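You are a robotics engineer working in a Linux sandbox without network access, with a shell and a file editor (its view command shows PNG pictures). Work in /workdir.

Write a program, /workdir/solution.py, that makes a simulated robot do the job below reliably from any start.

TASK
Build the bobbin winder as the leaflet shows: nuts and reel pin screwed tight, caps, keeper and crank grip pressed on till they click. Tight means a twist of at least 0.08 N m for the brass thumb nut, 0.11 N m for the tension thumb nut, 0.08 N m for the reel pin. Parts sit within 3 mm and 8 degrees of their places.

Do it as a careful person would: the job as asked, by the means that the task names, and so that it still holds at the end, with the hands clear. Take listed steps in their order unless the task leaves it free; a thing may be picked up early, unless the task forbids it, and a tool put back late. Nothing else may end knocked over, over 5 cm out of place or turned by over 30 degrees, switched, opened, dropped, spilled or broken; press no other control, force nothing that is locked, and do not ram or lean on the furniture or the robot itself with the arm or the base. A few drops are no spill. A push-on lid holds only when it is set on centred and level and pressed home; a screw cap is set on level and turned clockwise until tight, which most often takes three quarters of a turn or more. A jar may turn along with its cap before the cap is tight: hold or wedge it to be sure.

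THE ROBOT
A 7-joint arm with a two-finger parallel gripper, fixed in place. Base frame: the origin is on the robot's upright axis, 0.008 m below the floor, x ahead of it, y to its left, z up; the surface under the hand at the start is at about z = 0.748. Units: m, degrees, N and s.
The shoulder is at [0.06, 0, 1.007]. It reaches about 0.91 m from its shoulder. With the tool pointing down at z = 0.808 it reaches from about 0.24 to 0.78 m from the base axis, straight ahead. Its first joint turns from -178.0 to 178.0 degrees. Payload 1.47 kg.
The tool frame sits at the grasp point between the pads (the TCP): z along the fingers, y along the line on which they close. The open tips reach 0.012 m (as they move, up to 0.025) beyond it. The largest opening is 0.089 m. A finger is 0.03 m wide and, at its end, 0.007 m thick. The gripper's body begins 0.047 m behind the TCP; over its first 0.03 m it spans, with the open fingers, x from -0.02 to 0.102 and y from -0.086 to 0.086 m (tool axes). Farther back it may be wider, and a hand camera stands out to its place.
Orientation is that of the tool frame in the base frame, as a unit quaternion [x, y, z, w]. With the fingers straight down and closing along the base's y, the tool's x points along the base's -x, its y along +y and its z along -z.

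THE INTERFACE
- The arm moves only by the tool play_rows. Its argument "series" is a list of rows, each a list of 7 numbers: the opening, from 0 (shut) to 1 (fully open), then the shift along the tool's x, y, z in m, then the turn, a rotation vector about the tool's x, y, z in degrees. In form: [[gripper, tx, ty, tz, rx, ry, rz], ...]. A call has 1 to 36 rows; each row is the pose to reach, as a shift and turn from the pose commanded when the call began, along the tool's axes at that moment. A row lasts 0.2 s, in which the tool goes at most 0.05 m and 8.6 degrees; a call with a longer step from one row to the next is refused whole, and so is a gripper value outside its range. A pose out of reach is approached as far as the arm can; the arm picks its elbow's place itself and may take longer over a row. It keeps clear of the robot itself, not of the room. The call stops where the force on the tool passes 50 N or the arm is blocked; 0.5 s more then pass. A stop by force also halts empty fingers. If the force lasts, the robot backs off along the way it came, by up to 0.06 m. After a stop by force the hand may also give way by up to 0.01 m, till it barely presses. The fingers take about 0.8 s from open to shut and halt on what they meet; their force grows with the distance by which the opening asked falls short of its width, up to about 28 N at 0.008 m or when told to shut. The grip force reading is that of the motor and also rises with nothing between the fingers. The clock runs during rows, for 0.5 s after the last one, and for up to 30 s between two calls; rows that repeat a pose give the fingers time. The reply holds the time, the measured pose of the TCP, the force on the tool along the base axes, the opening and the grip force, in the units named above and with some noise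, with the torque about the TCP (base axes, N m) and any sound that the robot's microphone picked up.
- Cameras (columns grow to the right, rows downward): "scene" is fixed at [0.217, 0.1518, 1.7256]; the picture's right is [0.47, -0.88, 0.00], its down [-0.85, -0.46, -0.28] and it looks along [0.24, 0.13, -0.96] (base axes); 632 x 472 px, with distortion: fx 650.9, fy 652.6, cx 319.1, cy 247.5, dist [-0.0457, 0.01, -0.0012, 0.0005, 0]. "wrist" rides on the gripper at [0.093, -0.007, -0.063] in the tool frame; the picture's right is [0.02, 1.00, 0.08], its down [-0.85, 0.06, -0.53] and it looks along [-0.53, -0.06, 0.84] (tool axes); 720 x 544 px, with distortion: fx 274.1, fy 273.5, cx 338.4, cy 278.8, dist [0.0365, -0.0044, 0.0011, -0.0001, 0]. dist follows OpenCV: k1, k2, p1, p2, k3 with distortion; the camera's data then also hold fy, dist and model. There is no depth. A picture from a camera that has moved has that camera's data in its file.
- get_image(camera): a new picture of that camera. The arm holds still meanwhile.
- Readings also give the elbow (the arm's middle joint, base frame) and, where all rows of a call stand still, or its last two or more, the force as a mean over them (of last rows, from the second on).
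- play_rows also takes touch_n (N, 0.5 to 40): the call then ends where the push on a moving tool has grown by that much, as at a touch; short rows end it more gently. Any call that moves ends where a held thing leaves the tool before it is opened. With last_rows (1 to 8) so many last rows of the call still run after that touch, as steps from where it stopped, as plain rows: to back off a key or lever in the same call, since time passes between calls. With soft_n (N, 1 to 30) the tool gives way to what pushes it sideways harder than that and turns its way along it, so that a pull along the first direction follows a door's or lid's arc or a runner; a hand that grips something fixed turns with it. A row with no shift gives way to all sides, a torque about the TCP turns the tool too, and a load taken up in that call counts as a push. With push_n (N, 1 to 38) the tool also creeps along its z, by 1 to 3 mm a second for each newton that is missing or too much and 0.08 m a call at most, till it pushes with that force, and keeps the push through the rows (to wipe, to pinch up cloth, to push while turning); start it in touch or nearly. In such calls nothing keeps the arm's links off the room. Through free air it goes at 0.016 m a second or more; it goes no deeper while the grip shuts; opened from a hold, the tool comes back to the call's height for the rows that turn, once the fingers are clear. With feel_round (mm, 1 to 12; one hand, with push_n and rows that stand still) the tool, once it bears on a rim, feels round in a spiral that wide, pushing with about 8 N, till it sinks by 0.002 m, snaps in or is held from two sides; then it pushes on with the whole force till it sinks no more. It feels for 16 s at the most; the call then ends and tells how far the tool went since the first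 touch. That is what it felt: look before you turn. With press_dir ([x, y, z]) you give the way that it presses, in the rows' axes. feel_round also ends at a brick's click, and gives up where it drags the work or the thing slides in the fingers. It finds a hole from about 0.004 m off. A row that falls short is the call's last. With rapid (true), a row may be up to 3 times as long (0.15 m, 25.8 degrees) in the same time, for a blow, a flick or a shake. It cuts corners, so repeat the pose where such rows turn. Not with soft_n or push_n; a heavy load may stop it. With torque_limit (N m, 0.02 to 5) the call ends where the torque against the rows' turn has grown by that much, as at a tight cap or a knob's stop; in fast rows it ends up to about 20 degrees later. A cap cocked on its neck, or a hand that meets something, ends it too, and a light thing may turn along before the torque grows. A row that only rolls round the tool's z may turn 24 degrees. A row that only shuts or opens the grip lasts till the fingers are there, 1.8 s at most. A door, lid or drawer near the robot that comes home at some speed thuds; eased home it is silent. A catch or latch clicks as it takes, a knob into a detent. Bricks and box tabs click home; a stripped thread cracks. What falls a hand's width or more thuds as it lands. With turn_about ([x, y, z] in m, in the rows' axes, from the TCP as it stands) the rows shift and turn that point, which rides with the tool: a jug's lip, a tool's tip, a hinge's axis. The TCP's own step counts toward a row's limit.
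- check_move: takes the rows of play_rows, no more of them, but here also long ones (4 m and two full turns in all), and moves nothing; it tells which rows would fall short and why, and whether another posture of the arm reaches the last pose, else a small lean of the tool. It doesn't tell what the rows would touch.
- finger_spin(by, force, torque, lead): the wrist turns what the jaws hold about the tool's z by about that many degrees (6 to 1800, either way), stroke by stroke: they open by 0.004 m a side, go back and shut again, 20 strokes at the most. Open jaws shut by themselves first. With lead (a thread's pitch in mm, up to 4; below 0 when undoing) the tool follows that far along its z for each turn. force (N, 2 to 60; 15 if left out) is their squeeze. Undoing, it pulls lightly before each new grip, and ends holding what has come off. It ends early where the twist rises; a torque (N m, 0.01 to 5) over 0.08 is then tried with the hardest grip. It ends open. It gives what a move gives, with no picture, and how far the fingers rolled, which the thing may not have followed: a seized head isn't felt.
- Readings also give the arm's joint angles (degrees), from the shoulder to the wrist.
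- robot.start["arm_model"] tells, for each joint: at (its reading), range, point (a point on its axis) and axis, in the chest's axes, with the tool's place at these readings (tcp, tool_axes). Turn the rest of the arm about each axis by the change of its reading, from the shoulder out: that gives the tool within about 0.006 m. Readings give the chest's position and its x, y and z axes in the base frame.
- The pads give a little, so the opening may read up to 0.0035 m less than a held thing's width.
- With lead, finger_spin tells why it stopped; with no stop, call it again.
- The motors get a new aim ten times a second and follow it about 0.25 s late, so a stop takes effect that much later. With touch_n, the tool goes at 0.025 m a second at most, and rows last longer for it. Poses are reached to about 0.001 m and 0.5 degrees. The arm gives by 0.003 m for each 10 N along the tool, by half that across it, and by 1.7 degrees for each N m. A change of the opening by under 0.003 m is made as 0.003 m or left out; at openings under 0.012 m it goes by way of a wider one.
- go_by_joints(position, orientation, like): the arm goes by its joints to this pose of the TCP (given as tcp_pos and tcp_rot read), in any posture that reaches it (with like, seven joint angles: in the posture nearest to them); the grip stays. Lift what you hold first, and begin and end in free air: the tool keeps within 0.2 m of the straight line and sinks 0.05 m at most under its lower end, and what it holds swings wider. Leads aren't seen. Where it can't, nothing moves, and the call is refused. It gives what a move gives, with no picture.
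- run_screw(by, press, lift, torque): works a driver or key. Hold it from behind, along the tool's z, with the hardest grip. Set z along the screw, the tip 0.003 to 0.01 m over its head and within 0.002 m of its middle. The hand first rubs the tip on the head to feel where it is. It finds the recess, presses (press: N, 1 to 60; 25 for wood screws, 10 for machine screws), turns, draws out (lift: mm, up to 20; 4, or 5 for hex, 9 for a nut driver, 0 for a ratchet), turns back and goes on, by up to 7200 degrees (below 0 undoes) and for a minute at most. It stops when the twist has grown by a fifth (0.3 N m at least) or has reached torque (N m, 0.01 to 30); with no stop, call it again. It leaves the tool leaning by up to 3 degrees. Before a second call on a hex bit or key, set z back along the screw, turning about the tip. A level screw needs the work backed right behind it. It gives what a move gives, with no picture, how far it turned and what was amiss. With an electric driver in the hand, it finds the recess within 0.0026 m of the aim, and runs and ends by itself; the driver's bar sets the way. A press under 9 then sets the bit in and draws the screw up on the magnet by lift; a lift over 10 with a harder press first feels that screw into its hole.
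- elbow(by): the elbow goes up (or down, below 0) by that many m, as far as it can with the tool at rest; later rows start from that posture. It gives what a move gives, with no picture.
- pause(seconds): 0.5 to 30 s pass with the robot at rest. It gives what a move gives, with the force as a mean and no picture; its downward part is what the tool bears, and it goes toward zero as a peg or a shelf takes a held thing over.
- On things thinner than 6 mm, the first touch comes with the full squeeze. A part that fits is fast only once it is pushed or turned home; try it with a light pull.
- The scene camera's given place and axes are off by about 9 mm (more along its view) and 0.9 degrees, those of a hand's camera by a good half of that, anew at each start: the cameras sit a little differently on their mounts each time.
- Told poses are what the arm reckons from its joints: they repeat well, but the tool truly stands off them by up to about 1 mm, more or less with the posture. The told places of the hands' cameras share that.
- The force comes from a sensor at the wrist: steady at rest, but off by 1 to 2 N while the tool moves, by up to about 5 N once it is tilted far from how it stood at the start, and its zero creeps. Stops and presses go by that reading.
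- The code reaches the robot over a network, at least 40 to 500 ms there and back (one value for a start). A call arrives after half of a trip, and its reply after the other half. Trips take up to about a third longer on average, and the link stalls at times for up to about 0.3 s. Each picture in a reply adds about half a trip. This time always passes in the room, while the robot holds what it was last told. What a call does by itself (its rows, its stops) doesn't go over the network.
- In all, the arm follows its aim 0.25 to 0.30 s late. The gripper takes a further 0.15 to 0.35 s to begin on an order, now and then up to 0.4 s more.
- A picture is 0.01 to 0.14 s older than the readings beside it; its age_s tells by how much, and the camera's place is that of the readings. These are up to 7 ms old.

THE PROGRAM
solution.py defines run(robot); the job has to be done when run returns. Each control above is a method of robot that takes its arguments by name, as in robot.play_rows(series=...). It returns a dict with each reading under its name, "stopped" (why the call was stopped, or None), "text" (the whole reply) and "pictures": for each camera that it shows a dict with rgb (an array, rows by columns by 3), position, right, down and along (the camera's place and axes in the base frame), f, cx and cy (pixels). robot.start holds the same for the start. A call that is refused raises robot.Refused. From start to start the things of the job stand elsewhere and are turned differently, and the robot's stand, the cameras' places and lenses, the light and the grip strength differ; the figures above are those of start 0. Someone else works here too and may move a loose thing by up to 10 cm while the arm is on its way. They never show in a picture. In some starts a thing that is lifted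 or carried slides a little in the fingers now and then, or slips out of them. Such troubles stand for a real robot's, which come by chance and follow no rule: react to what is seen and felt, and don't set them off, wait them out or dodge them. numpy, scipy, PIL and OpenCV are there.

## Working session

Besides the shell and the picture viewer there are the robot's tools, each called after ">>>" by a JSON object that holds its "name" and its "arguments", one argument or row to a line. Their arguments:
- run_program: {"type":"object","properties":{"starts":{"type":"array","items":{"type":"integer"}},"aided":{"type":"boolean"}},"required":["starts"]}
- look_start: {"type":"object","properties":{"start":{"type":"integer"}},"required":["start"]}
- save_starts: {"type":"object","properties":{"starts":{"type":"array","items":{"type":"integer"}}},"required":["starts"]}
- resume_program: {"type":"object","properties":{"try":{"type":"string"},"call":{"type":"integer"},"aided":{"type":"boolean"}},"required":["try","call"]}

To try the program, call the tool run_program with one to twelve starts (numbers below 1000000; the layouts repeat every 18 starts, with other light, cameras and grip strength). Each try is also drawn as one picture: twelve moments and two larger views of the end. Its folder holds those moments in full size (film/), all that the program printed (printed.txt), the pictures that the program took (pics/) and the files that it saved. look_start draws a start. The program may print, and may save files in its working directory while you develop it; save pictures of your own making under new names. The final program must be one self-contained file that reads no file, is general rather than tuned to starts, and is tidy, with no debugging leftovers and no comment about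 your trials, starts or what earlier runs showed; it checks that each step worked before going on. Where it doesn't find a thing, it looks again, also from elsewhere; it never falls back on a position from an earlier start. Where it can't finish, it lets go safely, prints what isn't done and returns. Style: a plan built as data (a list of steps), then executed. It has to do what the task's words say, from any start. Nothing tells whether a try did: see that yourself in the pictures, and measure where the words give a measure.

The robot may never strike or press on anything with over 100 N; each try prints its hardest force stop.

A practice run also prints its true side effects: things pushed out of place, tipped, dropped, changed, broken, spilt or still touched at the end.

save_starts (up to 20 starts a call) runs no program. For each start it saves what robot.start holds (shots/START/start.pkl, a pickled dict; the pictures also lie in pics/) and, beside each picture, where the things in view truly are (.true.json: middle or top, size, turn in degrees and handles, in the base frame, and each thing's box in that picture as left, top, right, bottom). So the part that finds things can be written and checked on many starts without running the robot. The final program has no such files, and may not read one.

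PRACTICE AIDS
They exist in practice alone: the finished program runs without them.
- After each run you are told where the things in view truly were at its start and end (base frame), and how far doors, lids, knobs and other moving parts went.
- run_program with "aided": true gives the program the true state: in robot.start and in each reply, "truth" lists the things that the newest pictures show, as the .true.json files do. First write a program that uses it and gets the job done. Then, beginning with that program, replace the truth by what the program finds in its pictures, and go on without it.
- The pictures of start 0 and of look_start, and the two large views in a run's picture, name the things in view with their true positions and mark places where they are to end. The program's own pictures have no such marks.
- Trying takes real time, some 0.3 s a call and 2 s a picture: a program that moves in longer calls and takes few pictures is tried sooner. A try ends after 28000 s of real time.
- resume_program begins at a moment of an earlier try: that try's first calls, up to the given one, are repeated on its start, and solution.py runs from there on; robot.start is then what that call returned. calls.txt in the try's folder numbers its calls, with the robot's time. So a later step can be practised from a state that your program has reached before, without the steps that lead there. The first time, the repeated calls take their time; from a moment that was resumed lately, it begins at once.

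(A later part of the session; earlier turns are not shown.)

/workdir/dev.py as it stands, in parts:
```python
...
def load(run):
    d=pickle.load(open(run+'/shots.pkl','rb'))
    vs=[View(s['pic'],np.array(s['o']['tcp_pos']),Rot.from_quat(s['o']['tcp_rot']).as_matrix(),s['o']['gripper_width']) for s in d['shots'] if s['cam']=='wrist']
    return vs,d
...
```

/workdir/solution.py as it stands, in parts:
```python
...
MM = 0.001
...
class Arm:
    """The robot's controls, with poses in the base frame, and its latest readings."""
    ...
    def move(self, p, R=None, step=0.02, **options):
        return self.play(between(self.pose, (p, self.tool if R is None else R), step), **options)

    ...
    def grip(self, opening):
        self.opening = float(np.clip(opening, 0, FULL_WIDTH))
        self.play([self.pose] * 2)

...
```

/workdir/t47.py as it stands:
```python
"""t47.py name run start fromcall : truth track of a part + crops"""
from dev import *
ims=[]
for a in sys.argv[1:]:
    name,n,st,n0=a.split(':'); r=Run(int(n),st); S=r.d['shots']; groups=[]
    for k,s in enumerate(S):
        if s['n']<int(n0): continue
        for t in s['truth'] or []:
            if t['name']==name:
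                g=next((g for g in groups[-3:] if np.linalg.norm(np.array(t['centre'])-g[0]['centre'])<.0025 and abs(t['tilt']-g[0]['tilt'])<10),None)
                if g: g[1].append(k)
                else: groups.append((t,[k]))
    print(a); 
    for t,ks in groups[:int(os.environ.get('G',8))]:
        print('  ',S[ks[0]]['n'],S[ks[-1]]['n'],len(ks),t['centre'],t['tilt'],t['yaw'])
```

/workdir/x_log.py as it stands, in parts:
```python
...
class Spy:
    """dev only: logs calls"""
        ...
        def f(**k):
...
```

```bash
cd /workdir; cat src/a_head.py; cat src/l_job.py
```

```text
"""Builds the bobbin winder shown on the leaflet.

The wrist camera is calibrated on the winder's base, and the loose parts are found by fitting their shapes to its pictures.
Then the STEPS are carried out in turn. Each is checked by touch, sound or sight, and is tried again after a mishap.
"""
import copy
import heapq
import itertools
from collections import namedtuple
from functools import cached_property, partial

import cv2
import numpy as np
from scipy import ndimage
from scipy.optimize import least_squares, linear_sum_assignment
from scipy.spatial import KDTree
from scipy.spatial.transform import Rotation as Rot

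# A part goes on a post: its foot passes the entry height and ends at the seat (nominal mm over the plate). It is just set
# there, pressed till it clicks, or screwed to a twist (N m). Onto something soft it is eased over the last gap (mm).
Step = namedtuple("Step", "part post entry seat finish twist gap", defaults=("set", 0.0, 0.0))
STEPS = [
    Step("spacer collar", "wheel post", 37, 0),
    Step("spacer collar", "idler post", 30.3, 0),
    Step("spacer collar", "spindle post", 16.8, 0),
    Step("spindle pulley", "spindle post", 16.8, 7.7),
    Step("hand wheel", "wheel post", 37, 7.7),
    Step("idler wheel", "idler post", 30.3, 7.7),
    Step("brass thumb nut", "wheel post", 37, 28.3, "screw", 0.08),
    Step("idler cap", "idler post", 30.3, 21.6, "press"),
    Step("crank grip", "crank pin", 33.7, 18.0, "press"),
    Step("bobbin", "spindle post", 39.7, 19.5),
    Step("bobbin keeper", "spindle post", 39.7, 31.3, "press"),
    Step("tension disc", "tension post", 35.5, 7.7),
    Step("tension disc", "tension post", 35.5, 10.7),
    Step("tension spring", "tension post", 35.5, 13.7),
    Step("tension thumb nut", "tension post", 35.5, 26.3, "screw", 0.11),
    Step("reel pin", "reel boss", 7.7, 1.2, "screw", 0.08),
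    Step("felt washer", "reel boss", 77.2, 17.5),
    Step("thread reel", "reel boss", 77.2, 21.5, gap=2),
    Step("reel cap", "reel boss", 77.2, 68.8, "press"),
]

MM = 0.001
UP = np.array([0.0, 0.0, 1.0])


def unit(v):
    v = np.asarray(v, float)
    return v / np.maximum(np.linalg.norm(v, axis=-1, keepdims=True), 1e-12)


def wrap(degrees):
    return (degrees + 180.0) % 360.0 - 180.0


def bearing(v):
    return np.degrees(np.arctan2(v[1], v[0]))


def level(heading):
    """The horizontal unit vector with that heading."""
    return np.array([np.cos(np.radians(heading)), np.sin(np.radians(heading)), 0.0])


def turn(axis, degrees):
    return Rot.from_rotvec(np.asarray(axis, float) * np.radians(degrees)).as_matrix()


def facing(heading, pitch=0.0):
    """Tool axes with the fingers down and the camera looking toward the heading; pitch swings the fingers that way."""
    return turn(UP, heading) @ turn([0, 1, 0], 180.0 - pitch)


def ramp(value, low, high):
    """0 at low, 1 at high, and level beyond them."""
    return np.clip((value - low) / (high - low), 0.0, 1.0)


def leading(items, flags):
    """The items up to the first whose flag is false."""
    return items[:int(np.cumprod(flags).sum())]


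def apart(a, b):
    """The distance between points as seen from above."""
    return np.linalg.norm((np.asarray(a) - b)[..., :2], axis=-1)


# ---- Carrying out the steps ----

# How far a thread leads in one turn, in mm.
LEAD = 0.9
# How often a step is tried.
TRIES = 10


class Job:
    """Carries out the steps."""

    def __init__(self, robot):
        self.arm = Arm(robot)
        self.bench = Bench(self.arm)
        self.hold = None  # The part between the fingers, in the tool's frame.
        self.crank = 0.0  # The crank's heading on the base.
        self.base_moved = False
        self.setbacks = 0  # How often the present step has failed.
        self.sought = None  # The loose part that the hand is going for.
        self.last_seen = None  # Where to look first if the step's part is lost.
        self.near_post = False  # Whether the step's part may be on its post already.
        self.doubted = False  # Whether the last look before a grasp missed the part.
        self.used = []  # The tool's axes in the grasps that this step has used.

    def prepare(self):
        """Finds the base, the leaflet and the parts."""
        self.bench.find_base()
        self.bench.feel_plate()
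        self.stand_back()
        self.bench.missing = [step.part for step in STEPS] + ["pin holder"]
        self.bench.search()

    def local(self, step, height):
        """A point on the axis of the step's post, in nominal mm on the base."""
        if step.post == "crank pin":
            return POSTS["wheel post"] + CRANK_THROW * level(self.crank) + height * UP
        return POSTS[step.post] + height * UP

    def target(self, step, height=None):
        """The step's part on its post, at that height or on its seat."""
        base = self.bench.base
        return Body(step.part, base.place(self.local(step, step.seat if height is None else height)), UP, base.scale)

    def travel(self, space, pose):
        """Goes to a pose, low over the table if a part is held and over everything if not."""
        self.arm.lift_elbow()
        if self.hold:
            self.arm.follow(space.route(pose, 0.0, room_for(self.hold)))
        else:
            self.arm.follow(space.route(pose, space.table + HIGH * (apart(pose[0], self.arm.tcp) > 0.03)))

    def unwind(self):
        """Sets the arm right, by its joints, if it has wound itself up."""
        arm, space = self.arm, self.bench.space()
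        if arm.wound:
            poses = between(arm.pose, (np.r_[arm.tcp[:2], space.table + 0.25], arm.tool), 0.012)
            room = space.clearance(*map(np.array, zip(*poses)), finger_boxes(arm.width))
            arm.play(leading(poses, room > min(room[0], 0.02) - MM))
            for q in space.way_to_unwind():
                arm.take_posture(q)

    def go_up(self):
        """Lifts the empty hand over all the parts."""
        self.arm.rise(self.bench.base.table + HIGH)
        self.unwind()

    def reach(self, pose, opening):
        """Sets the empty fingers to an opening, high above everything, and goes to a pose."""
        self.go_up()
        self.arm.grip(opening)
        self.travel(self.bench.space(), pose)

    def stand_back(self):
        """Lifts the empty hand clear of everything and opens it, so that the camera sees between the fingers."""
        arm, space = self.arm, self.bench.space()
        self.go_up()
        inward, heading = (self.bench.base.top - arm.tcp) * [1, 1, 0], heading_and_pitch(arm.tool)[0]
        poses = [arm.pose] + [(np.r_[(arm.tcp + share * inward)[:2], space.table + HIGH], facing(heading + swing))
                              for share in (0.25, 0.5, 0.75, 1) for swing in (0, 40, -40, 90, -90)]
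        first = space.allows(poses, finger_boxes(FULL_WIDTH), 0.008).argmax()
        if first:
            self.travel(space, poses[first])
        arm.grip(FULL_WIDTH)

    def locate(self, name):
        """The handiest loose part of that name. A lost one is sought where it was last seen, then all over the table."""
        bench = self.bench
        for near in [self.last_seen] * (self.last_seen is not None) + [None, None]:
            if any(body.name == name for body in bench.loose) and (name not in bench.missing or near is None):
                break
            self.stand_back()
            bench.search(near)
        self.last_seen = None
        bodies = [body for body in bench.loose if body.name == name]
        if not bodies:
            bench.in_vain, self.near_post = [], bool(self.used)
            raise Trouble(f"the {name} was not found")
        self.sought = min(bodies, key=lambda body: body.tilt + apart(body.foot, bench.base.top))
        self.last_seen = self.sought.middle
        return self.sought

    def grips(self, body):
        return abs(self.arm.width - grip_width(body) + 0.5 * MM) < 2.5 * MM

    def seize(self, body, p, R):
        """Slides the fingers round a part till they are in that pose, and shuts them on it."""
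        arm = self.arm
        arm.creep(p - 0.010 * R[:, 2], R, step=0.003)
        if arm.stopped or not arm.creep(p, R) and np.linalg.norm(p - arm.tcp) > 1.5 * MM:
            raise Trouble(f"the fingers met something on their way to the {body.name}")
        hold, opening = squared(body.within(*arm.pose)), arm.opening
        if body.hull()[:, 2].max() < self.bench.ground(body.middle) + 0.005:
            arm.creep(p - 0.003 * UP, R, 2, MM)  # Round a flat part the finger tips have to touch down.
        arm.grip(0)
        if not self.grips(body):
            arm.grip(opening)
            raise Trouble(f"the fingers did not close on the {body.name}")
        self.hold = hold

    def shift_on_table(self, body):
        """How far a part stands from where it was thought to. One that doesn't show in the hand's shade is sought once more."""
        view = self.bench.look()
        view.shade = 0.7
        score, seen = slide([view], body, NUDGES)
        shift = fit_body([view], seen, np.eye(3)[:2] * MM).foot - body.foot
        self.doubted = score < 0.1 and not self.doubted
        if self.doubted:
            raise Trouble(f"the {body.name} is no longer where it was")
        return shift * ramp(np.linalg.norm(shift), -0.5 * MM, 1.5 * MM) * (score > 0.1)

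    def ways_to_take(self, body, tilt=0):
        """Grasps of a part, the best first, but those like one that has been used already last."""
        ways = itertools.islice(grasps(self.bench.space(body), body, tilt), 60)
        if not self.used:
            return ways
        return sorted(ways, key=lambda grasp: sum(np.linalg.norm(grasp.pose[1] - R) < 0.5 for R in self.used))

    def take(self, body, grasp):
        """Looks at the part once more, and picks it up."""
        arm, bench = self.arm, self.bench
        self.used.append(grasp.pose[1])
        self.reach(hover(grasp), grip_width(body) + grasp.slack)
        bench.lose(body)
        shift = self.shift_on_table(body)
        self.seize(body.posed(body.middle + shift), grasp.pose[0] + shift, grasp.pose[1])
        self.near_post, self.sought, bench.in_vain = False, None, []
        if body.name in HOLDERS and not self.setbacks:
            bench.pedestals.append(Body("pin holder", np.r_[body.foot[:2], bench.ground(body.foot) + MM], UP, body.scale))
        arm.rise(arm.tcp[2] + LIFT)
        self.check_hold()

    def check_hold(self):
        if not self.grips(self.hold):
            raise Trouble(f"the {self.hold.name} slipped from the fingers")

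    def resting_place(self, hold, tilt, near, ignored=None):
        """A pose in which to set a held part down with that tilt, and how it will then lie; None if there is none."""
        space, fingers = self.bench.space(ignored), fingers_round(hold)
        exact, pitch = pitch_for(hold, tilt), best_pitch(hold, tilt)
        if not can_rest(hold, tilt):
            return None
        pale = hold.name == "crank grip" and not tilt
        for spot in self.bench.free_spots(near, hold.height / 2 if tilt else hold.radius, pale):
            poses = []
            for heading in range(0, 360, 20):
                R = facing(heading, pitch)
                turned = hold.moved(0, R)
                poses.append((spot - np.r_[turned.middle[:2], turned.hull()[:, 2].min()], R))
            fine = space.allows(poses, fingers, 0.005) & space.allows([(p + LIFT * UP, R) for p, R in poses], fingers)
            poses = list(itertools.compress(poses, fine))
            while poses:
                pose = space.pick_of(poses, fingers)
                if self.hold and not space.route((pose[0] + LIFT * UP, pose[1]), 0.0, room_for(hold)):
                    break
                axis = UP if tilt == 0 else facing(heading_and_pitch(pose[1])[0], exact) @ hold.axis
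                body = hold.posed(spot + (hold.height / 2 if tilt == 0 else hold.radius) * UP, axis)
                if tilt == 0 or next(grasps(space, body), None):
                    return pose, body
                poses = [other for other in poses if other is not pose]
        return None

    def set_down(self, pose, body):
        """Lowers the held part in that pose till it touches, and lets go."""
        arm, (p, R) = self.arm, pose
        self.travel(self.bench.space(), (p + LIFT * UP, R))
        arm.creep(p - LIFT * UP, R, 3)
        arm.grip(grip_width(body) + SLACK)
        self.hold, self.last_seen = None, body.middle
        arm.rise(arm.tcp[2] + body.height + 0.015)

    def rearrange(self, body):
        """Sets a part that can't go straight to its post down upright in the open, or at least lying handily."""
        for tilt in (0, 90) if body.tilt > 45 else (0,):
            tried = []
            for grasp in self.ways_to_take(body, tilt):
                if all(np.linalg.norm(grasp.hold.at(-15) - hold.at(-15)) > 2 * MM for hold in tried):
                    tried.append(grasp.hold)
                    rest = self.resting_place(grasp.hold, tilt, body.middle, body)
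                    if rest:
                        self.take(body, grasp)
                        return self.set_down(*rest)
        self.drag(body)

    def drag(self, body):
        """Draws a part that the fingers can't get round toward the open, with their shut tips on its top."""
        arm, poses = self.arm, way_to_drag(self.bench.space(body), body)
        if not poses:
            raise Trouble(f"the hand can't get at the {body.name}")
        p, R = poses[0]
        self.reach((p + 0.015 * UP, R), 0)
        if arm.creep(p - 0.004 * UP, R, 2.5, MM):
            raise Trouble(f"the {body.name} is no longer where it was")
        arm.bear_down([(arm.tcp + further - p, R) for further, _ in poses], 3)
        self.bench.lose(body)

    def pose_on_post(self, step, hold, heading=None):
        """The pose in which the held part is on its seat; None if the hand can't be there."""
        space, target, fingers = self.bench.space(), self.target(step), fingers_round(hold, 0.007)
        headings = self.bench.base.yaw + np.arange(0, 360, 10) if heading is None else [heading]
        poses = [(target.foot - R @ hold.foot, R) for R in (facing(way, pitch_for(hold)) for way in headings)]
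        above = (step.entry - step.seat + 16) * MM * UP
        fine = space.allows(poses, fingers, 0.0) & space.allows([(p + above, R) for p, R in poses], fingers)
        costs = np.abs(np.sin(np.radians(np.subtract(headings, self.bench.base.yaw))))
        if step.finish == "screw":
            costs = -np.cumprod([np.roll(fine, k) for k in range(16)], 0).sum(0) / 8
        return space.pick_of(list(itertools.compress(poses, fine)), fingers, costs[fine], 0.0) if fine.any() else None

    def fetch(self, step):
        """Gets the step's part into the hand so that it can go on its post; gives the hand's heading there, if that matters."""
        bench = self.bench
        for _ in range(5):
            body = self.locate(step.part)
            if body.tilt == 0:
< truncated lines 323-356 >
        """Turns the crank by its grip till it points at the idler, as on the leaflet."""
        for tries_left in (2, 1, 0):
            self.note_crank(self.views_of_post(step), step.part)
            if abs(self.crank) < 3 or not tries_left or not self.take_on_post(step, 0):
                return
            p, R = self.arm.pose
            arc = np.linspace(self.crank, 0, int(abs(self.crank) / 5) + 2)[1:]
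            self.arm.play([(p + CRANK_THROW * MM * (level(angle) - level(self.crank)) @ turn(UP, -self.bench.base.yaw), R)
                           for angle in arc], touch_n=6)
            self.let_go_on_post(step)

    def above_seat(self, step):
        """How far the held part is above the height to which it is to be lowered, in nominal mm."""
        return (self.hold.moved(*self.arm.pose).foot - self.target(step).foot)[2] / (MM * self.hold.scale) - step.gap

    def note_slide(self, view):
        """Sees whether the held part has slid down between the fingers, and how far."""
        part, shifts, view.shade = self.hold.moved(*self.arm.pose), lattice([0], [0], -np.arange(leeway(self.hold) + 10)), 0.25
        scores = agreement([view], part, shifts)
        if scores.max() > max(2.5 * scores[:3].max(), 0.4):
            self.hold = part.posed(part.middle + shifts[scores.argmax()]).within(*self.arm.pose)

    def bring(self, step, heading):
        """Brings the held part to just above its post."""
        arm, bench = self.arm, self.bench
        pose = self.pose_on_post(step, self.hold, heading)
        if not pose:
            raise Trouble(f"the hand can't bring the {step.part} to its post")
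        R = pose[1]
        self.travel(bench.space(), (self.target(step, step.entry + 14 + leeway(self.hold)).foot - R @ self.hold.foot, R))
        view = bench.look()
        self.note_slide(view.past([]))
        if not bench.follow_base([view.past([self.hold.moved(*arm.pose)])]):
            self.base_moved = True
            raise Trouble("the base is no longer where it was")
        arm.creep(self.target(step, step.entry + 6).foot - R @ self.hold.foot, R)

    def lower(self, step):
        """Lowers the held part down its post as far as it goes lightly, feeling round wherever it catches."""
        arm = self.arm
        R = facing(heading_and_pitch(arm.tool)[0], pitch_for(self.hold))
        length = step.entry - step.seat
        threaded = {"set": length - 3.5, "screw": length + 4, "press": 3.7 + self.setbacks / 3}[step.finish] - step.gap
        goal = self.target(step, step.seat + step.gap - (0.5 if step.finish == "set" else 3)).foot - R @ self.hold.foot
        for tries_left in (3, 2, 1, 0):
            arm.creep(goal, R)
            self.check_hold()
            if self.above_seat(step) < (2 if step.finish == "set" else threaded) or not tries_left:
                break
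            arm.feel_round(2 if self.above_seat(step) < threaded else 4)
            if apart(self.hold.moved(*arm.pose).foot, self.target(step).foot) > (3.5 + self.setbacks / 3) * MM:
                raise Trouble(f"the {step.part} slid off its post")
            goal = np.r_[arm.tcp[:2], goal[2]]
        if self.above_seat(step) > threaded:
            raise Trouble(f"the {step.part} did not go onto its post")

    def let_go_on_post(self, step):
        """Opens the fingers a little and lifts them off the post. On something soft the part has to rest first."""
        target = self.target(step)
        if self.hold and step.gap:
            self.arm.creep(self.arm.tcp - (self.above_seat(step) + step.gap + 2) * MM * UP, touch=2.5, step=0.5 * MM)
        elif self.hold:
            self.arm.move(self.arm.tcp + 1.5 * MM * UP)
        self.arm.grip(grip_width(target) + 0.007)
        self.hold, self.last_seen = None, target.foot
        top = max(self.target(step, step.entry).foot[2], target.foot[2] + target.height + 0.004)
        self.arm.rise(top + tip_reach(self.arm.width) + 0.014)

    def press(self, step):
        """Presses a cap with the shut finger tips till it clicks."""
        arm, target, space = self.arm, self.target(step), self.bench.space()
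        home = target.foot + (target.height + tip_reach(0)) * UP
        pose = space.pick_of([(home, facing(heading)) for heading in range(0, 360, 10)], finger_boxes(0))
        if not pose:
            raise Trouble(f"the hand can't get onto the {step.part}")
        arm.grip(0)
        self.travel(space, (home + 0.016 * UP, pose[1]))
        arm.creep(home - 0.003 * UP, pose[1], 4)
        rest = arm.force
        for _ in range(20):
            push, off = arm.force - rest, arm.tcp - home
            if arm.clicks and push[2] > 12 or np.linalg.norm(push) > 42 or off[2] < -0.004:
                break
            centring, deeper = (0.2 * MM * push - off) * [1, 1, 0], 0.004 if push[2] < 25 else 0.002
            if not arm.move(arm.tcp + centring - deeper * UP, step=0.002):
                break
        arm.rise(home[2] + 0.018)
        arm.grip(grip_width(target) + SLACK)
        if not arm.clicks:
            raise Trouble(f"the {step.part} did not click")

    def turned(self, step, angles):
        """The hand's poses as it turns clockwise about the step's post and follows the thread down."""
        axis, (p, R) = self.target(step).foot, self.arm.pose
        if apart(p, axis) < 2 * MM:
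            axis = p
        return [(axis + turn(UP, -angle) @ (p - axis) - LEAD * MM * angle / 360 * UP, turn(UP, -angle) @ R) for angle in angles]

    def stroke_on(self, part, depth):
        """The heading from which fingers that cover this much (mm) of a part can turn it furthest: its length and pose."""
        centre = part.at(part.band[2] - depth) + tip_reach(grip_width(part)) * UP
        headings = heading_and_pitch(self.arm.tool)[0] + np.arange(185, -186, -5)
        fine = self.bench.space().allows([(centre, facing(way)) for way in headings], fingers_round(part, 0.005), 0.0015)
        runs = np.cumprod([np.r_[fine[k:], np.zeros(k)] for k in range(34)], 0).sum(0)
        first = np.argmax(runs - np.abs(np.arange(len(runs)) - 4) / 100)
        return 5.0 * (runs[first] - 1), (centre, facing(headings[first]))

    def start_thread(self, step):
        """Turns the held part onto its thread under a light push, till it resists a pull."""
        arm, fingers = self.arm, fingers_round(self.hold, 0.005)
        for _ in range(3):
            poses = self.turned(step, np.arange(0, 121 if abs(pitch_for(self.hold)) < 5 else 46, 5))
            poses = leading(poses, self.bench.space().allows(poses, fingers, 0.0)) or poses[:1]
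            pull = arm.bear_down(poses, 5, 5, torque_limit=0.12)
            self.check_hold()
            if pull > 1.5:
                return arm.move(arm.tcp - GIVE * pull * UP)
            arm.follow([(p + 0.004 * UP, R) for p, R in poses[::-1]])
            self.lower(step)
            arm.feel_round(4)
        raise Trouble(f"the {step.part} did not take on its thread")

    def twist(self, step, stroke):
        """Grips the part and turns it by up to that stroke; gives how far it went, and its twist if that is safely tight."""
        arm = self.arm
        rest, zero, before = arm.force, arm.torque[2], heading_and_pitch(arm.tool)[0]
        arm.grip(0)
        if not self.grips(self.target(step)):
            raise Trouble(f"the {step.part} was lost while it was turned")
        centring = 0.2 * MM * (arm.force - rest) * [1, 1, 0] * (apart(arm.force, rest) > 2)
        angles = np.linspace(0, stroke, int(stroke / 8) + 2)[1:]
        arm.play([(p + centring, R) for p, R in self.turned(step, angles)], torque_limit=0.08)
        done, firm = wrap(before - heading_and_pitch(arm.tool)[0] - 90) + 90, 0
        easy = 0 if arm.stopped or arm.torque[2] - zero > 0.04 else 3
        while easy < (12 if firm else 3):
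            twist = arm.torque[2] - zero
            easy, firm = (0 if twist > 0.04 else easy + 1), firm + (twist > 1.4 * step.twist)
            if twist > 1.9 * step.twist or firm > 7 and twist > 1.4 * step.twist:
                return done, twist
            if done > stroke - 2:
                break
            arm.play(self.turned(step, (1.5, 3)))
            done += 3
        return done, None

    def screw(self, step):
        """Turns a part down its thread, stroke by stroke, till it is tight; gives the degrees that took."""
        self.start_thread(step)
        rise, total, unloaded = np.clip(self.above_seat(step), 0, 5.7), 0.0, []
        _, low, high = BANDS[step.part]
        self.hold = None
        while total < 4500:
            part = self.target(step, step.seat + rise)
            self.arm.grip(grip_width(part) + 0.005)
            unloaded.append(self.arm.force[2])
            stroke, pose = max((self.stroke_on(part, depth) for depth in (high - low, 4.5)), key=lambda option: option[0])
            if stroke < 20:
                raise Trouble(f"there is no room to turn the {step.part}")
            self.roll_to(pose, part)
            too_low = self.arm.force[2] > min(unloaded) + 3
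            done, tight = self.twist(step, stroke)
            rise, total = max(rise - LEAD * done / 360, 0) + 1.5 * too_low, total + max(done, 20)
            if tight:
                print(f"{step.part}: tight at {tight:.2f} N m")
                return total
        raise Trouble(f"the {step.part} did not get tight")

    def roll_to(self, pose, part):
        """Rolls the open fingers round a part to a pose, rising over whatever is in the way."""
        arm, space, (p, R) = self.arm, self.bench.space(), pose
        arm.lift_elbow()
        rolls = space.postures(np.array([p, arm.tcp]), np.array([R, arm.tool]))[0][:, 6]
        swings = [turn(UP, angle) @ R for angle in np.linspace(rolls[0] - rolls[1], 0, 24)]
        for rise in np.arange(0, 0.03, 0.003) + max(arm.tcp[2] - p[2] - MM, 0):
            path = [(p + rise * UP, S) for S in swings]
            if abs(heading_and_pitch(arm.tool)[1]) < 5 and space.allows(path, fingers_round(part, 0.005), 0.0008)[1:].all():
                return arm.follow([path[0], path[12], path[-1], pose])
        self.travel(self.bench.space(added=[part]), pose)

    def height_on_post(self, step, views, least=0.16):
        """How far (mm) above its seat the pictures show the part; None if they don't show it on its post."""
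        rises = np.arange(-1, step.entry - step.seat + 1, 0.5)
        views = [view.past(self.bench.assembly()) for view in views]
        scores = agreement(views, self.target(step), lattice([0], [0], rises)) * np.where(rises < 1.6, 1.5, 1.0)
        return rises[scores.argmax()] if scores.max() > least else None

    def take_on_post(self, step, rise):
        """Takes hold of the step's part if it is on its post, about so far above its seat; tells whether it is."""
        arm, part = self.arm, self.target(step, step.seat + (rise if rise and rise > 2 else 0))
        reach = tip_reach(grip_width(part)) + max(part.band[1], 0) * MM
        pose = self.pose_on_post(step, part._replace(foot=reach * UP, axis=-UP))
        if pose:
            self.reach((pose[0] + ((step.entry - step.seat + 16) * MM + part.height) * UP, pose[1]), grip_width(part) + 0.007)
            try:
                self.seize(part, part.foot + reach * UP, pose[1])
            except Trouble:
                arm.rise(self.bench.base.table + HIGH)
        return self.hold is not None

    def attempt(self, step):
        """One try at a step, from wherever its part now is to the look that shows it on its seat."""
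        arm, bench = self.arm, self.bench
        if self.base_moved:
            self.stand_back()
            bench.find_base_again()
            self.base_moved = False
        felt = self.near_post and self.take_on_post(step, self.height_on_post(step, self.views_of_post(step)))
        if not felt:
            if step.post == "crank pin":
                self.note_crank(self.views_of_post(step))
            self.bring(step, self.fetch(step))
            arm.clicks = 0
        self.near_post = True
        self.lower(step)
        home = self.screw(step) > 1400 if step.finish == "screw" else self.above_seat(step) < 2 or step.finish == "press"
        self.let_go_on_post(step)
        if step.finish == "press":
            self.press(step)
        if step.post == "crank pin":
            self.set_crank(step)
        views = [bench.look()]
        rise = self.height_on_post(step, views)
        if not (home and (felt or rise is not None and rise <= 2)):
            views = self.views_of_post(step)
            rise = self.height_on_post(step, views, 0.16 if home or step.finish == "screw" else 0.28)
            if rise is None or rise > 2:
                raise Trouble(f"the {step.part} is not seen on its seat")
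        bench.missing.remove(step.part)
        bench.built.append((step.part, self.local(step, step.seat)))
        if step.part in ("hand wheel", "idler wheel"):
            self.note_crank(views)

    def free_hand(self, step):
        """Leaves whatever the hand holds on its post or sets it down, and lifts the hand clear."""
        arm = self.arm
        if self.hold and arm.holds:
            if not self.grips(self.hold):  # It has slid down, and hangs by a thinner piece.
                self.hold = self.hold.moved(0.8 * LIFT * -UP @ arm.tool, np.eye(3))
                arm.rise(arm.tcp[2] + LIFT)
            clear = (step.entry - step.seat + 14 - self.above_seat(step)) * MM * self.near_post
            if clear <= 0 or arm.creep(arm.tcp + clear * UP, touch=4):
                self.unwind()
                rest = self.resting_place(self.hold, 0, arm.tcp) or self.resting_place(self.hold, 90, arm.tcp)
                self.near_post = False
                if rest:
                    self.set_down(*rest)
                else:
                    arm.creep(np.r_[arm.tcp[:2], self.bench.base.table], touch=3)
        if self.hold:
            self.hold, self.last_seen = None, arm.tcp
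        if arm.holds:
            arm.grip(arm.width + 0.007)
        arm.rise(self.bench.base.table + HIGH)

    def do(self, step):
        """Tries a step till it has worked."""
        self.sought, self.last_seen, self.near_post, self.used, self.setbacks = None, None, False, [], 0
        while self.setbacks < TRIES:
            try:
                if self.sought:
                    self.bench.lose(self.sought)
                    self.bench.in_vain.append(self.sought.middle)
                    self.sought = None
                if self.setbacks:
                    self.free_hand(step)
                return self.attempt(step)
            except MISHAPS as mishap:
                print(f"{step.part}: {mishap}")
                self.setbacks += 1
        raise Trouble(f"the {step.part} could not be fitted")

    def withdraw(self, step):
        """Lets go safely, and takes the hand clear of the work."""
        if self.bench.base:
            self.free_hand(step)
            self.stand_back()
```

```bash
cd /workdir; sed -n 232,272p src/l_job.py; cat src/h_arm.py src/m_run.py
```

```text
        bench = self.bench
        for _ in range(5):
            body = self.locate(step.part)
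            if body.tilt == 0:
                wheel = step.part == "hand wheel"
                swing = bench.base.yaw - bench.crank_heading(self.views_of_wheel(body), body) if wheel else None
                for grasp in self.ways_to_take(body):
                    heading = heading_and_pitch(grasp.pose[1])[0] + swing if wheel else None
                    if self.pose_on_post(step, grasp.hold, heading):
                        self.take(body, grasp)
                        return heading
            self.rearrange(body)
        raise Trouble(f"the {step.part} could not be stood up")

    def views_of_wheel(self, wheel):
        return self.bench.views_round(wheel.at(15), 0.12, self.bench.stands[0].heading + np.array([-70, 70]))

    def views_of_post(self, step):
        """Views of the step's place from both sides of the base."""
        bench = self.bench
        self.stand_back()
        for _ in range(2):
            views = bench.views_round(self.target(step).middle, 0.12, bench.base.yaw + np.array([-90, 90]))
            if bench.follow_base(views):
                return views
            bench.find_base_again()
        raise Trouble("the base can't be made out")

    def note_crank(self, views, name="crank pin"):
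        """Sees which way the crank points."""
        bench = self.bench
        others = [body for body in bench.assembly() if body.name != "crank pin"]
        wheel = next(body for body in others if body.name == "hand wheel")
        self.crank = wrap(bench.crank_heading([view.past(others) for view in views], wheel, name) - bench.base.yaw)
        pin = POSTS["wheel post"] + CRANK_THROW * level(self.crank) + 17.7 * UP
        bench.built = [entry for entry in bench.built if entry[0] != "crank pin"] + [("crank pin", pin)]

    def set_crank(self, step):
        """Turns the crank by its grip till it points at the idler, as on the leaflet."""
        for tries_left in (2, 1, 0):
            self.note_crank(self.views_of_post(step), step.part)


# ---- Moving the arm ----

# How far the arm gives to each newton of a push from below.
GIVE = 0.5 * MM


class Trouble(Exception):
    """A move or a check didn't turn out as it should."""


# What may go wrong in a step: also a reckoning that fails on pictures with nothing of use in them.
MISHAPS = (Trouble, ValueError, IndexError)


def between(start, end, step=0.03):
    """Poses from one to another, near enough to each other to be rows."""
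    (p, R), (q, S) = start, end
    swing = Rot.from_matrix(R.T @ S).as_rotvec()
    count = int(max(np.linalg.norm(q - p) / step, np.degrees(np.linalg.norm(swing)) / 8.2)) + 1
    return [(p + share * (q - p), R @ Rot.from_rotvec(share * swing).as_matrix()) for share in np.arange(1, count + 1) / count]


class Arm:
    """The robot's controls, with poses in the base frame, and its latest readings."""

    def __init__(self, robot):
        self.robot, self.chain = robot, Chain(robot.start)
        self.clicks = 0
        self.note(robot.start)
        self.opening = self.width
        self.camera = (np.array(robot.start["pictures"]["wrist"]["position"]) - self.tcp) @ self.tool

    def note(self, reply):
        """Keeps the readings of a reply, and counts the clicks heard."""
        self.tcp, self.tool = np.array(reply["tcp_pos"]), Rot.from_quat(reply["tcp_rot"]).as_matrix()
        self.force, self.torque = np.array(reply["ft_force"]), np.array(reply["wrist_torque"])
        self.width, self.joints = reply["gripper_width"], np.array(reply["joint angles"])
        self.stopped = reply.get("stopped")
        heard = " ".join(line for line in reply.get("text", "").splitlines() if line.startswith("heard"))
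        self.clicks += "snap" in heard or "click" in heard

    def call(self, control, **arguments):
        try:
            self.note(getattr(self.robot, control)(**arguments))
        except self.robot.Refused as refusal:
            raise Trouble(f"the robot refused a move ({refusal})")

    @property
    def pose(self):
        return self.tcp, self.tool

    def play(self, poses, **options):
        """Goes through the poses; tells whether it got to their end."""
        while poses:
            swings = Rot.from_matrix([self.tool.T @ R for _, R in poses[:36]]).as_rotvec(degrees=True)
            count = int(np.cumprod(np.linalg.norm(swings, axis=1) < 170).sum())
            series = [[min(self.opening / FULL_WIDTH, 1.0), *((p - self.tcp) @ self.tool), *swing]
                      for (p, _), swing in zip(poses, swings[:count])]
            self.call("play_rows", series=np.array(series).tolist(), **options)
            if self.stopped:
                return False
            poses = poses[count:] and between(self.pose, poses[count]) + poses[count + 1:]
        return True

    def move(self, p, R=None, step=0.02, **options):
        return self.play(between(self.pose, (p, self.tool if R is None else R), step), **options)

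    def creep(self, p, R=None, touch=5, step=0.002):
        """Goes slowly till it touches something; tells whether it got there without a touch."""
        return self.move(p, R, step, touch_n=touch)

    def through(self, waypoints):
        return [pose for start, end in zip([self.pose] + waypoints, waypoints) for pose in between(start, end)]

    def follow(self, waypoints):
        """Goes through the waypoints in free air."""
        if not waypoints:
            raise Trouble("there is no free way for the hand")
        p, R = waypoints[-1]
        if self.play(self.through(waypoints)) and np.linalg.norm(self.force) < 15:
            if np.linalg.norm(p - self.tcp) < 2 * MM or self.move(p, R) and np.linalg.norm(p - self.tcp) < 4 * MM:
                return
        raise Trouble(f"the arm stopped short ({self.stopped or 'held up or out of reach'})")

    def rise(self, height):
        """Goes straight up to that height, or as far as the arm reaches, also out of a push."""
        for _ in range(3):
            poses = between(self.pose, (np.r_[self.tcp[:2], height], self.tool), 0.012)
            poses = leading(poses, self.chain.inverse(*zip(*poses))[1] > 0)
            if self.tcp[2] < height - 2 * MM and not self.play(poses) and "left the tool" not in self.stopped:
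                raise Trouble(f"the hand was stopped as it rose ({self.stopped})")

    def swing_to(self, p, heading, pitch=0.0):
        """Goes by the joints to the nearest pose within reach, in the usual posture; for use high above the table."""
        for inward, twist in itertools.product(np.arange(0, 0.2, 0.02), (0, -20, 20)):
            place = p - inward * np.sign(apart(p, 0) - 0.5) * level(bearing(p))
            q, margin = self.chain.inverse(place, facing(heading + twist, pitch))
            if margin[0] > 14:
                return self.take_posture(q[0])

    def take_posture(self, q):
        (p,), (R,) = self.chain.forward(q)[:2]
        self.call("go_by_joints", position=p.tolist(), orientation=Rot.from_matrix(R).as_quat().tolist(), like=q.tolist())

    @property
    def wound(self):
        """Whether the shoulder or the wrist has turned over."""
        return abs(self.joints[0] - bearing(self.tcp)) > 120 or abs(self.joints[4]) > 150 or self.joints[5] < -10

    def lift_elbow(self):
        q, margin = self.chain.inverse(*self.pose)
        if margin[0] > 0 and abs(wrap(q[0, 6] - self.joints[6])) > 6:
            self.call("elbow", by=0.2)

    @property
    def holds(self):
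        return self.width > self.opening + 0.003

    def grip(self, opening):
        self.opening = float(np.clip(opening, 0, FULL_WIDTH))
        self.play([self.pose] * 2)

    def bear_down(self, poses, push, pull=0.0, **options):
        """Goes through the poses with a push, then eases it off or turns it into a pull; gives the pull that it then feels."""
        rest = self.force[2]
        self.play(poses, push_n=push, press_dir=(-UP @ self.tool).tolist(), **options)
        self.move(self.tcp + GIVE * (max(self.force[2] - rest, 0) + pull) * UP, step=0.003)
        return rest - self.force[2]

    def feel_round(self, width):
        self.bear_down([self.pose] * 3, 6, feel_round=width)

    def picture(self, mount):
        return View(self.robot.get_image(camera="wrist")["pictures"]["wrist"], self.tcp, self.tool, self.width, mount)


def run(robot):
    """Does the steps in their order, and tells what is left if one of them can't be done."""
    job, steps = Job(robot), list(STEPS)
    try:
        job.prepare()
        while steps:
            job.do(steps[0])
            steps.pop(0)
        print("The bobbin winder is built.")
    except MISHAPS as mishap:
        print(f"Stopped, since {mishap}. Not fitted: {', '.join(step.part for step in steps)}.")
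    try:
        job.withdraw(steps[0] if steps else STEPS[-1])
    except MISHAPS as mishap:
        print(f"The hand could not be withdrawn: {mishap}.")
```

```bash
cd /workdir; python3 t57.py 034 2>&1 | cut -c1-400 | head -40; cat t57.py | head -40
```

```text
034_start3034 0.94 (1, 0, -104)
034_start3035 1.03 (1, 0, 103)
034_start3036 0.94 (1, 0, -103) (1, 0, -102) (2, 0, -90)
034_start3037 1.02 (0, 0, -97)
034_start3038 1.04 (0, 0, -25)
034_start3039 0.98 (1, 0, 158)
034_start3040 0.95 (1, 0, 53) (9, 1, 53) (11, 2, 52)
034_start3041 1.01 (1, 0, -19) (1, 0, -22)
034_start3046 0.96 (0, 0, 58)
from dev import *
for f in sorted(glob.glob('runs/02[3-9]_*/shots.pkl')+glob.glob('runs/03*/shots.pkl')):
    if len(sys.argv)>1 and not f[5:].startswith(sys.argv[1]): continue
    try: d=pickle.load(open(f,'rb'))
    except Exception as e: continue
    if not any(n=='thread reel' for n,_ in d.get('built',[])) or 'states' not in d: continue
    out=[]; b=Base(*d['base']); c=b.place(POSTS['reel boss'])
    st=[s['n'] for s in d['states']]; R=None
    if len(st)<19: continue
    for s in d['shots']:
        if s['n']>=st[17]-1:
            T={t['name']:t for t in s['truth'] or []}
            if 'reel pin' in T: c=np.array(T['reel pin']['centre'])
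            if 'felt washer' in T:
                e=(np.array(T['felt washer']['centre'])-c)*1e3
                v=(round(float(np.hypot(*e[:2]))),round(T['felt washer']['tilt']),round(T['felt washer']['yaw']))
                if not out or out[-1]!=v: out.append(v)
    print(f[5:-10],round(b.scale,2),*out)
```

```bash
cd /workdir; python3 t47.py "felt washer:034:3040:0" 2>&1 | tail -8 | cut -c1-220; cat ev.sh; ./ev.sh 034_start3040 "STEP reel cap" 16 14 | cut -c1-230
```

```text
felt washer:034:3040:0
   2 779 126 [0.689, 0.055, 0.756] 0 124.0
   785 785 1 [0.537, 0.104, 0.843] 1 53.0
   791 800 3 [0.537, 0.104, 0.774] 0 53.0
   806 836 5 [0.538, 0.094, 0.774] 1 53.0
#!/bin/bash
# ev.sh RUN PATTERN BEFORE AFTER [max] : compact log round a match
grep -m${5:-1} -B$3 -A$4 -- "$2" /workdir/runs/$1/log.txt | sed -E "s/play_rows \{'series': //; s/joints allow a turn[^]]*]//; s/, /,/g; s/mean force[^]]*]//; s/\b0\.([0-9])/.\1/g; s/press_dir[^]]*]//; s/ T \[[^]]*\]//; s/stops so far.*N//; s/ r[0-9]+ / /; s/\(([0-9]+),\[[^]]*\]\)/\1/; s/the commanded pose.*//; s/the force on the tool changed by as much as was asked/TOUCH/; s/'//g; s/ +/ /g; s/([0-9]\.[0-9]{4})[0-9]+/\1/g" | cut -c1-${W:-170}
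794 PIC 128
# seen [-.25 .18]
795 t1716 11,touch_n: 5} [.616,.1918,.795] h-220 p0 F [.5,-.6,-.7] w .0406 .1 J19,34,0 
796 t1717 5,touch_n: 5} [.6171,.1923,.7848] h-220 p0 F [.7,-.6,-.6] w .0406 .1 J19,35,0 
797 t1719 2} [.6171,.1923,.785] h-220 p0 F [.7,-.3,-.1] w .0301 27.8 J19,35,0 
798 t1720 3} [.6164,.1922,.8106] h-220 p0 F [.4,-.2,-1.0] w .0301 27.8 J19,33,0 
799 t1723 11} [.5369,.1027,.8998] h-232 p-0 F [.4,-.4,-.9] w .0301 28.4 J16,7,-4 
800 PIC 129
801 t1727 12,touch_n: 5} [.5374,.103,.8766] h-232 p0 F [.5,-.7,-.8] w .0301 27.8 J16,9,-4 
802 t1733 29,touch_n: 5} [.5378,.1035,.8201] h-232 p0 F [.2,-.5,-.6] w .0301 28.1 J16,15,-4 
# left -.49
803 t1735 8,touch_n: 2.5} [.5378,.1034,.8188] h-232 p0 F [.6,-.3,-.5] w .0301 28.5 J16,16,-4 stopped in row 7: TOUCH; 
804 t1736 2} [.5378,.1034,.8188] h-232 p0 F [.4,-.4,-.4] w .0371 .0 J16,16,-4 
805 t1738 4} [.5374,.1034,.8667] h-232 p0 F [.4,-.7,-.6] w .0371 .1 J16,10,-4 
806 PIC 130
# onpost .0
# STEP reel cap
# take reel cap 0 [] hold [ 0. 0. 27.46] [-210. 0.]
807 t1740 2} [.5373,.1034,.8663] h-232 p0 F [.8,-.7,-.7] w .0291 .0 J16,10,-4 
808 t1743 13} [.5359,.2998,.7942] h-210 p-0 F [.6,-.4,-.5] w .0291 .1 J28,30,4 
809 PIC 131
# seen [ .02 -.05]
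810 t1745 6,touch_n: 5} [.5344,.3002,.7789] h-210 p-0 F [.6,-.5,-.6] w .0291 .1 J28,31,4 
811 t1747 5,touch_n: 5} [.5352,.299,.7695] h-210 p0 F [.5,-.4,-.3] w .0291 .0 J28,32,4 
812 t1748 2} [.5352,.299,.7693] h-210 p0 F [.5,-.6,-.3] w .0182 27.5 J28,32,4 
813 t1750 3} [.535,.2987,.7936] h-210 p0 F [.5,-.6,-.6] w .0182 27.6 J28,30,4 
814 t1753 12} [.5378,.1029,.8691] h-232 p1 F [.7,-.5,-.7] w .0182 28.0 J16,10,-4 
815 PIC 132
816 t1755 4,touch_n: 5} [.5371,.103,.8619] h-233 p0 F [.5,-.5,-.7] w .0182 28.2 J16,11,-4 
817 t1757 9,touch_n: 5} [.5372,.1033,.854] h-233 p0 F [.0,-.3,-.8] w .0182 28.0 J16,11,-4 stopped in row 7: TOUCH; 
818 t1764 3,push_n: 6,,feel_round: 4} [.5353,.102,.8495] h-233 p-0 F [.0,-1.1,.4] w .0182 28.5 J16,11,-4 the tool went since the first touch: [-.0018,-.0013,.0001] stoppe
```

```bash
cd /workdir; cat unw.sh; cat x_unw.py | head -40; grep -n "^80[0-3]" runs/034_start3040/calls.txt | cut -c1-150; for r in runs/029_* runs/034_*; do grep -A3 "^# left" $r/log.txt | grep -B1 "touch_n': 2.5" | tr '\n' ' ' | sed -E 's/play_rows[^}]*}//' | cut -c1-60 | tr '\n' ' '; grep -B2 "touch_n': 2.5" $r/log.txt | grep -v "^#" | sed -E 's/.*\} \[[^,]*, [^,]*, ([0-9.]*)\].*/\1/' | tr '\n' ' '; echo $r; done
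```

```text
python3 - <<P
from dev import *
s=pickle.load(open('shots/$2/start.pkl','rb')); pickle.dump(dict(start=s,w=Run($1,$2).d['states'][4]),open('v/unw.pkl','wb'))
P
cat src/*.py x_log.py x_unw.py > solution.py
import os
def run(robot):
    robot=Spy(robot); job=Job.__new__(Job); st=pickle.load(open('/workdir/v/unw.pkl','rb'))
    robot.start={**st['start'],**{k:v for k,v in robot.start.items() if k!='pictures'}}; Job.__init__(job,robot); b=job.bench; w=st['w']
    b.base=Base(*w['base']); b.stands=[Stand(*t) for t in w['stands']]; b.boards=[Board(*t) for t in w['boards']]; b.built=w['built']
    print(job.arm.joints,job.arm.wound); f=job.arm.take_posture
    def g(q): f(q); print(np.round(q),np.round(job.arm.joints),job.arm.tcp)
    job.arm.take_posture=g; job.go_up()
800:800 1723.3 s get_image
801:801 1726.6 s play_rows
802:802 1733.1 s play_rows
803:803 1735.0 s play_rows
runs/029_start3024
# left -0.34 692 t1556 r2214  [0.4401, 0.1899, 0.8212] h-141 0.8222 0.8212 runs/029_start3025
# left -0.52 750 t1639 r2372  [0.4005, -0.3722, 0.8157] h84  0.8169 0.8157 runs/029_start3026
# left -0.53 616 t1356 r1957  [0.6278, 0.1703, 0.8175] h-222 0.8185 0.8175 runs/029_start3027
runs/029_start3028
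# left -0.35 761 t1741 r2250  [0.5352, 0.1358, 0.8131] h-231 0.8148 0.8131 runs/029_start3029
# left -0.34 670 t1634 r2201  [0.5654, 0.2423, 0.8134] h-226 0.8145 0.8134 runs/029_start3030
# left -0.68 620 t1436 r2024  [0.5126, 0.1169, 0.8334] h-260 0.8342 0.8334 runs/029_start3031
# left -1.33 750 t1613 r2293  [0.3268, -0.1645, 0.8271] h-19 0.8274 0.8271 runs/029_start3032
# left -0.21 608 t1349 r1831  [0.5149, 0.2395, 0.8215] h-229 0.8235 0.8215 runs/029_start3033
# left -0.79 700 t1477 r2321  [0.4236, -0.2242, 0.8268] h83  0.8281 0.8268 runs/034_start3034
# left -0.95 741 t1658 r2360  [0.5595, 0.1894, 0.8258] h-221 0.8265 0.8258 runs/034_start3035
# left -0.29 707 t1584 r2458  [0.5162, 0.2682, 0.8209] h-224 0.8232 0.8209 runs/034_start3036
# left -0.25 686 t1463 r2170  [0.6012, 0.2311, 0.8137] h-183 0.8149 0.8137 runs/034_start3037
# left 0.43 651 t1432 r2126  [0.4648, -0.2644, 0.8142] h-266 0.8165 0.8142 runs/034_start3038
# left 0.32 714 t1507 r2194  [0.5309, -0.0946, 0.8126] h-220 0.815 0.8126 runs/034_start3039
# left -0.49 803 t1735 r2498  [0.5378, 0.1034, 0.8188] h-232 0.8201 0.8188 runs/034_start3040
# left -0.80 721 t1705 r2353  [0.4126, -0.3217, 0.8242] h87  0.8246 0.8242 runs/034_start3041
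runs/034_start3042
# left -0.08 681 t1540 r2277  [0.4848, 0.3346, 0.819] h-127  0.8205 0.819 runs/034_start3046
```

```bash
cd /workdir; cat x_log.py | head -60; ls shots | head -30 | tr '\n' ' '
```

```text
import pickle, time
np.set_printoptions(precision=2,suppress=True,linewidth=200)
class Spy:
    """dev only: logs calls"""
    def __init__(s,robot): s.r=robot; s.start=robot.start; s.Refused=robot.Refused; s.o=robot.start; s.shots=[]; s.t0=time.time(); s.n=0; s.log=open('log.txt','w'); s.truth=robot.start.get('truth')
    def __getattr__(s,name):
        def f(**k):
            s.n+=1
            o=getattr(s.r,name)(**k)
            if name=='get_image':
                pic=dict(o['pictures'][k['camera']]); pic['rgb']=cv2.imencode('.png',np.asarray(pic['rgb'],np.uint8))[1]
                s.shots.append(dict(n=s.n,pic=pic,cam=k['camera'],truth=o.get('truth'),o={k:v for k,v in s.o.items() if k in('tcp_pos','tcp_rot','gripper_width')})); s.truth=o.get('truth')
                print(s.n,'PIC',len(s.shots)-1,file=s.log)
            else:
                s.o=o
                extra=[l for l in o['text'].split('\n') if l.split(':')[0] not in s.start or l.startswith('stopped')]; extra=[l.replace('the arm took longer over some rows, to go no faster than its joints allow','') for l in extra]
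                print(s.n,'t%.0f r%.0f'%(o['time_s'],time.time()-s.t0),name,{a:(b if a!='series' else (len(b),np.round(b[-1],4).tolist())) for a,b in k.items() if a not in('like','orientation','position')},o['tcp_pos'],'h%.0f p%.0f'%heading_and_pitch(Rot.from_quat(o['tcp_rot']).as_matrix()),'F',o['ft_force'],'T',o['wrist_torque'],'w',o['gripper_width'],o['grip_force'],'J%d,%d,%d'%tuple(o['joint angles'][:3]),*extra,file=s.log)
            return o
        return f
    def say(s,*a):
        print('#',*a,file=s.log); s.log.flush()
        if a[0]=='TROUBLE' and not isinstance(a[1],Trouble):
            import traceback; traceback.print_exc(file=s.log)
    def dump(s,**k): s.log.flush(); pickle.dump(dict(shots=s.shots,**k),open('shots.pkl','wb'))
def state(b): return dict(mount=b.mount,white=b.white,base=b.base and tuple(b.base),stands=[tuple(s) for s in b.stands],loose=[tuple(s) for s in b.loose],fitted=[tuple(s) for s in b.assembly()],boards=[tuple(s) for s in b.boards],built=b.built,pedestals=[tuple(s) for s in b.pedestals],missing=b.missing)
0 1 10 11 12 13 14 15 16 17 18 2 3 3022 3028 31 36 4 49 5 6 7 8 9 
```

```bash
cd /workdir; cat > x_felt.py <<'E'
import os
def run(robot):
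    robot=Spy(robot); st=pickle.load(open('/workdir/shots/3022/start.pkl','rb'))
    robot.start={**st,**{k:v for k,v in robot.start.items() if k!='pictures'}}; arm=Arm(robot); arm.opening=0
    z0,xy,trials=eval(open('/workdir/v/trials.txt').read()); R=arm.tool; w=arm.width
    at=lambda h: np.r_[xy,z0+h*MM]
    def see(tag):
        robot.get_image(camera='wrist'); T={t['name']:t for t in robot.truth}; f=T.get('felt washer'); p=T.get('reel pin')
        e=f and p and np.round((np.array(f['centre'])-p['centre'])*1e3,1)
        print(tag,e,f and (f['tilt'],f['yaw']),flush=True); return f and p and np.hypot(*e[:2])>4
    see('start')
    for kind,h in trials:
        arm.move(at(4),R,step=0.008); arm.move(at(h),R,step=0.5*MM); z=(arm.tcp[2]-z0)*1e3; F=arm.force[2]
        if kind=='drop':
            arm.grip(w+0.007); arm.move(at(0),R,step=0.5*MM); arm.grip(0)
        arm.move(at(40),R,step=0.008)
        if see('%s %.1f z %.1f F %.1f'%(kind,h,z,F)): break
E
echo "0.8188,(0.5378,0.1034),[('drop',h) for h in (0,0,0.3,0.3,0.6,0.6,1,1,-0.3,-0.3)]+[('push',h) for h in (-0.3,-0.6,-0.6,-1,-1,-1.5,-1.5,-2,-2,-3)]" > v/trials.txt
cat src/*.py x_log.py x_felt.py > solution.py
```

```text
(no output)
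```

>>> {"name": "resume_program", "arguments": {
  "try": "034_start3040",
  "call": 801,
  "aided": true
}}

```text
start 3040: the program ran to its end; ended at 1900 s after 111 calls; force stops 0; side effects: bw reel is still touched; picture: runs/035_start3040/film.png
truly, at the start (base frame, m): winder base middle [0.476, 0.16, 0.766], turned -52.0 degrees; spacer collar middle [0.272, 0.276, 0.751], turned 58.0 degrees; spacer collar middle [0.253, 0.221, 0.745], turned 81.0 degrees; spacer collar middle [0.268, 0.329, 0.751], turned 60.0 degrees; hand wheel middle [0.432, 0.407, 0.76], turned 94.0 degrees; idler wheel middle [0.5, 0.517, 0.748], turned 147.0 degrees; spindle pulley middle [0.366, 0.106, 0.757], turned 0.0 degrees; bobbin middle [0.337, 0.14, 0.747], turned 103.0 degrees; tension disc middle [0.565, 0.027, 0.755], turned 134.0 degrees; tension disc middle [0.609, -0.019, 0.755], turned -36.0 degrees; tension spring middle [0.585, -0.119, 0.747], turned -81.0 degrees; felt washer middle [0.689, 0.055, 0.756], turned 124.0 degrees; thread reel middle [0.616, 0.193, 0.764], turned 157.0 degrees; brass thumb nut middle [0.402, 0.34, 0.753], turned 93.0 degrees; crank grip middle [0.618, 0.264, 0.748], turned -25.0 degrees; idler cap middle [0.605, 0.071, 0.753], turned 7.0 degrees
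truly, at the end (base frame, m): winder base middle [0.476, 0.159, 0.766], turned -52.0 degrees; hand wheel middle [0.435, 0.212, 0.775], turned -52.0 degrees; idler wheel middle [0.464, 0.174, 0.769], turned 95.0 degrees; bobbin middle [0.481, 0.153, 0.779], turned 134.0 degrees; tension disc middle [0.49, 0.113, 0.764], turned 142.0 degrees; tension disc middle [0.49, 0.113, 0.767], turned -20.0 degrees; tension spring middle [0.491, 0.113, 0.774], turned -145.0 degrees; felt washer middle [0.537, 0.104, 0.774], turned 49.0 degrees; thread reel middle [0.538, 0.104, 0.837], turned 139.0 degrees; brass thumb nut middle [0.435, 0.212, 0.787], turned -59.0 degrees; crank grip middle [0.449, 0.195, 0.784], turned -135.0 degrees; idler cap middle [0.465, 0.174, 0.782], turned 16.0 degrees; tension thumb nut middle [0.49, 0.113, 0.785], turned -74.0 degrees; reel pin middle [0.538, 0.105, 0.792], turned -71.0 degrees; reel cap middle [0.535, 0.3, 0.747], turned 70.0 degrees; winder parts board middle [0.63, 0.043, 0.75], turned -47.0 degrees
start None (0, 53.0)
drop 0.0 z 0.0 F -0.6 None (0, 53.0)
drop 0.0 z 0.1 F 1.6 None (0, 53.0)
drop 0.3 z 2.5 F 2.1 None (0, 53.0)
drop 0.3 z 0.9 F -0.8 None (0, 53.0)
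drop 0.6 z 0.8 F 1.1 None (0, 50.0)
drop 0.6 z 0.0 F 1.5 None (0, 50.0)
drop 1.0 z 1.4 F 0.3 None (0, 50.0)
drop 1.0 z 1.5 F 1.0 None (0, 50.0)
drop -0.3 z 0.0 F 0.4 None (0, 50.0)
drop -0.3 z 0.3 F -0.3 None (0, 50.0)
push -0.3 z 0.0 F -0.2 None (0, 50.0)
push -0.6 z -0.3 F -1.1 None (0, 50.0)
push -0.6 z 0.1 F -0.7 None (0, 50.0)
push -1.0 z -0.9 F -1.0 None (0, 50.0)
push -1.0 z -0.7 F -0.9 None (0, 50.0)
push -1.5 z -1.2 F -0.2 None (0, 49.0)
push -1.5 z -0.6 F -1.0 None (0, 49.0)
push -2.0 z -1.1 F 1.1 None (0, 49.0)
push -2.0 z -1.1 F 1.6 None (0, 49.0)
push -3.0 z -1.0 F 1.8 None (0, 49.0)
```

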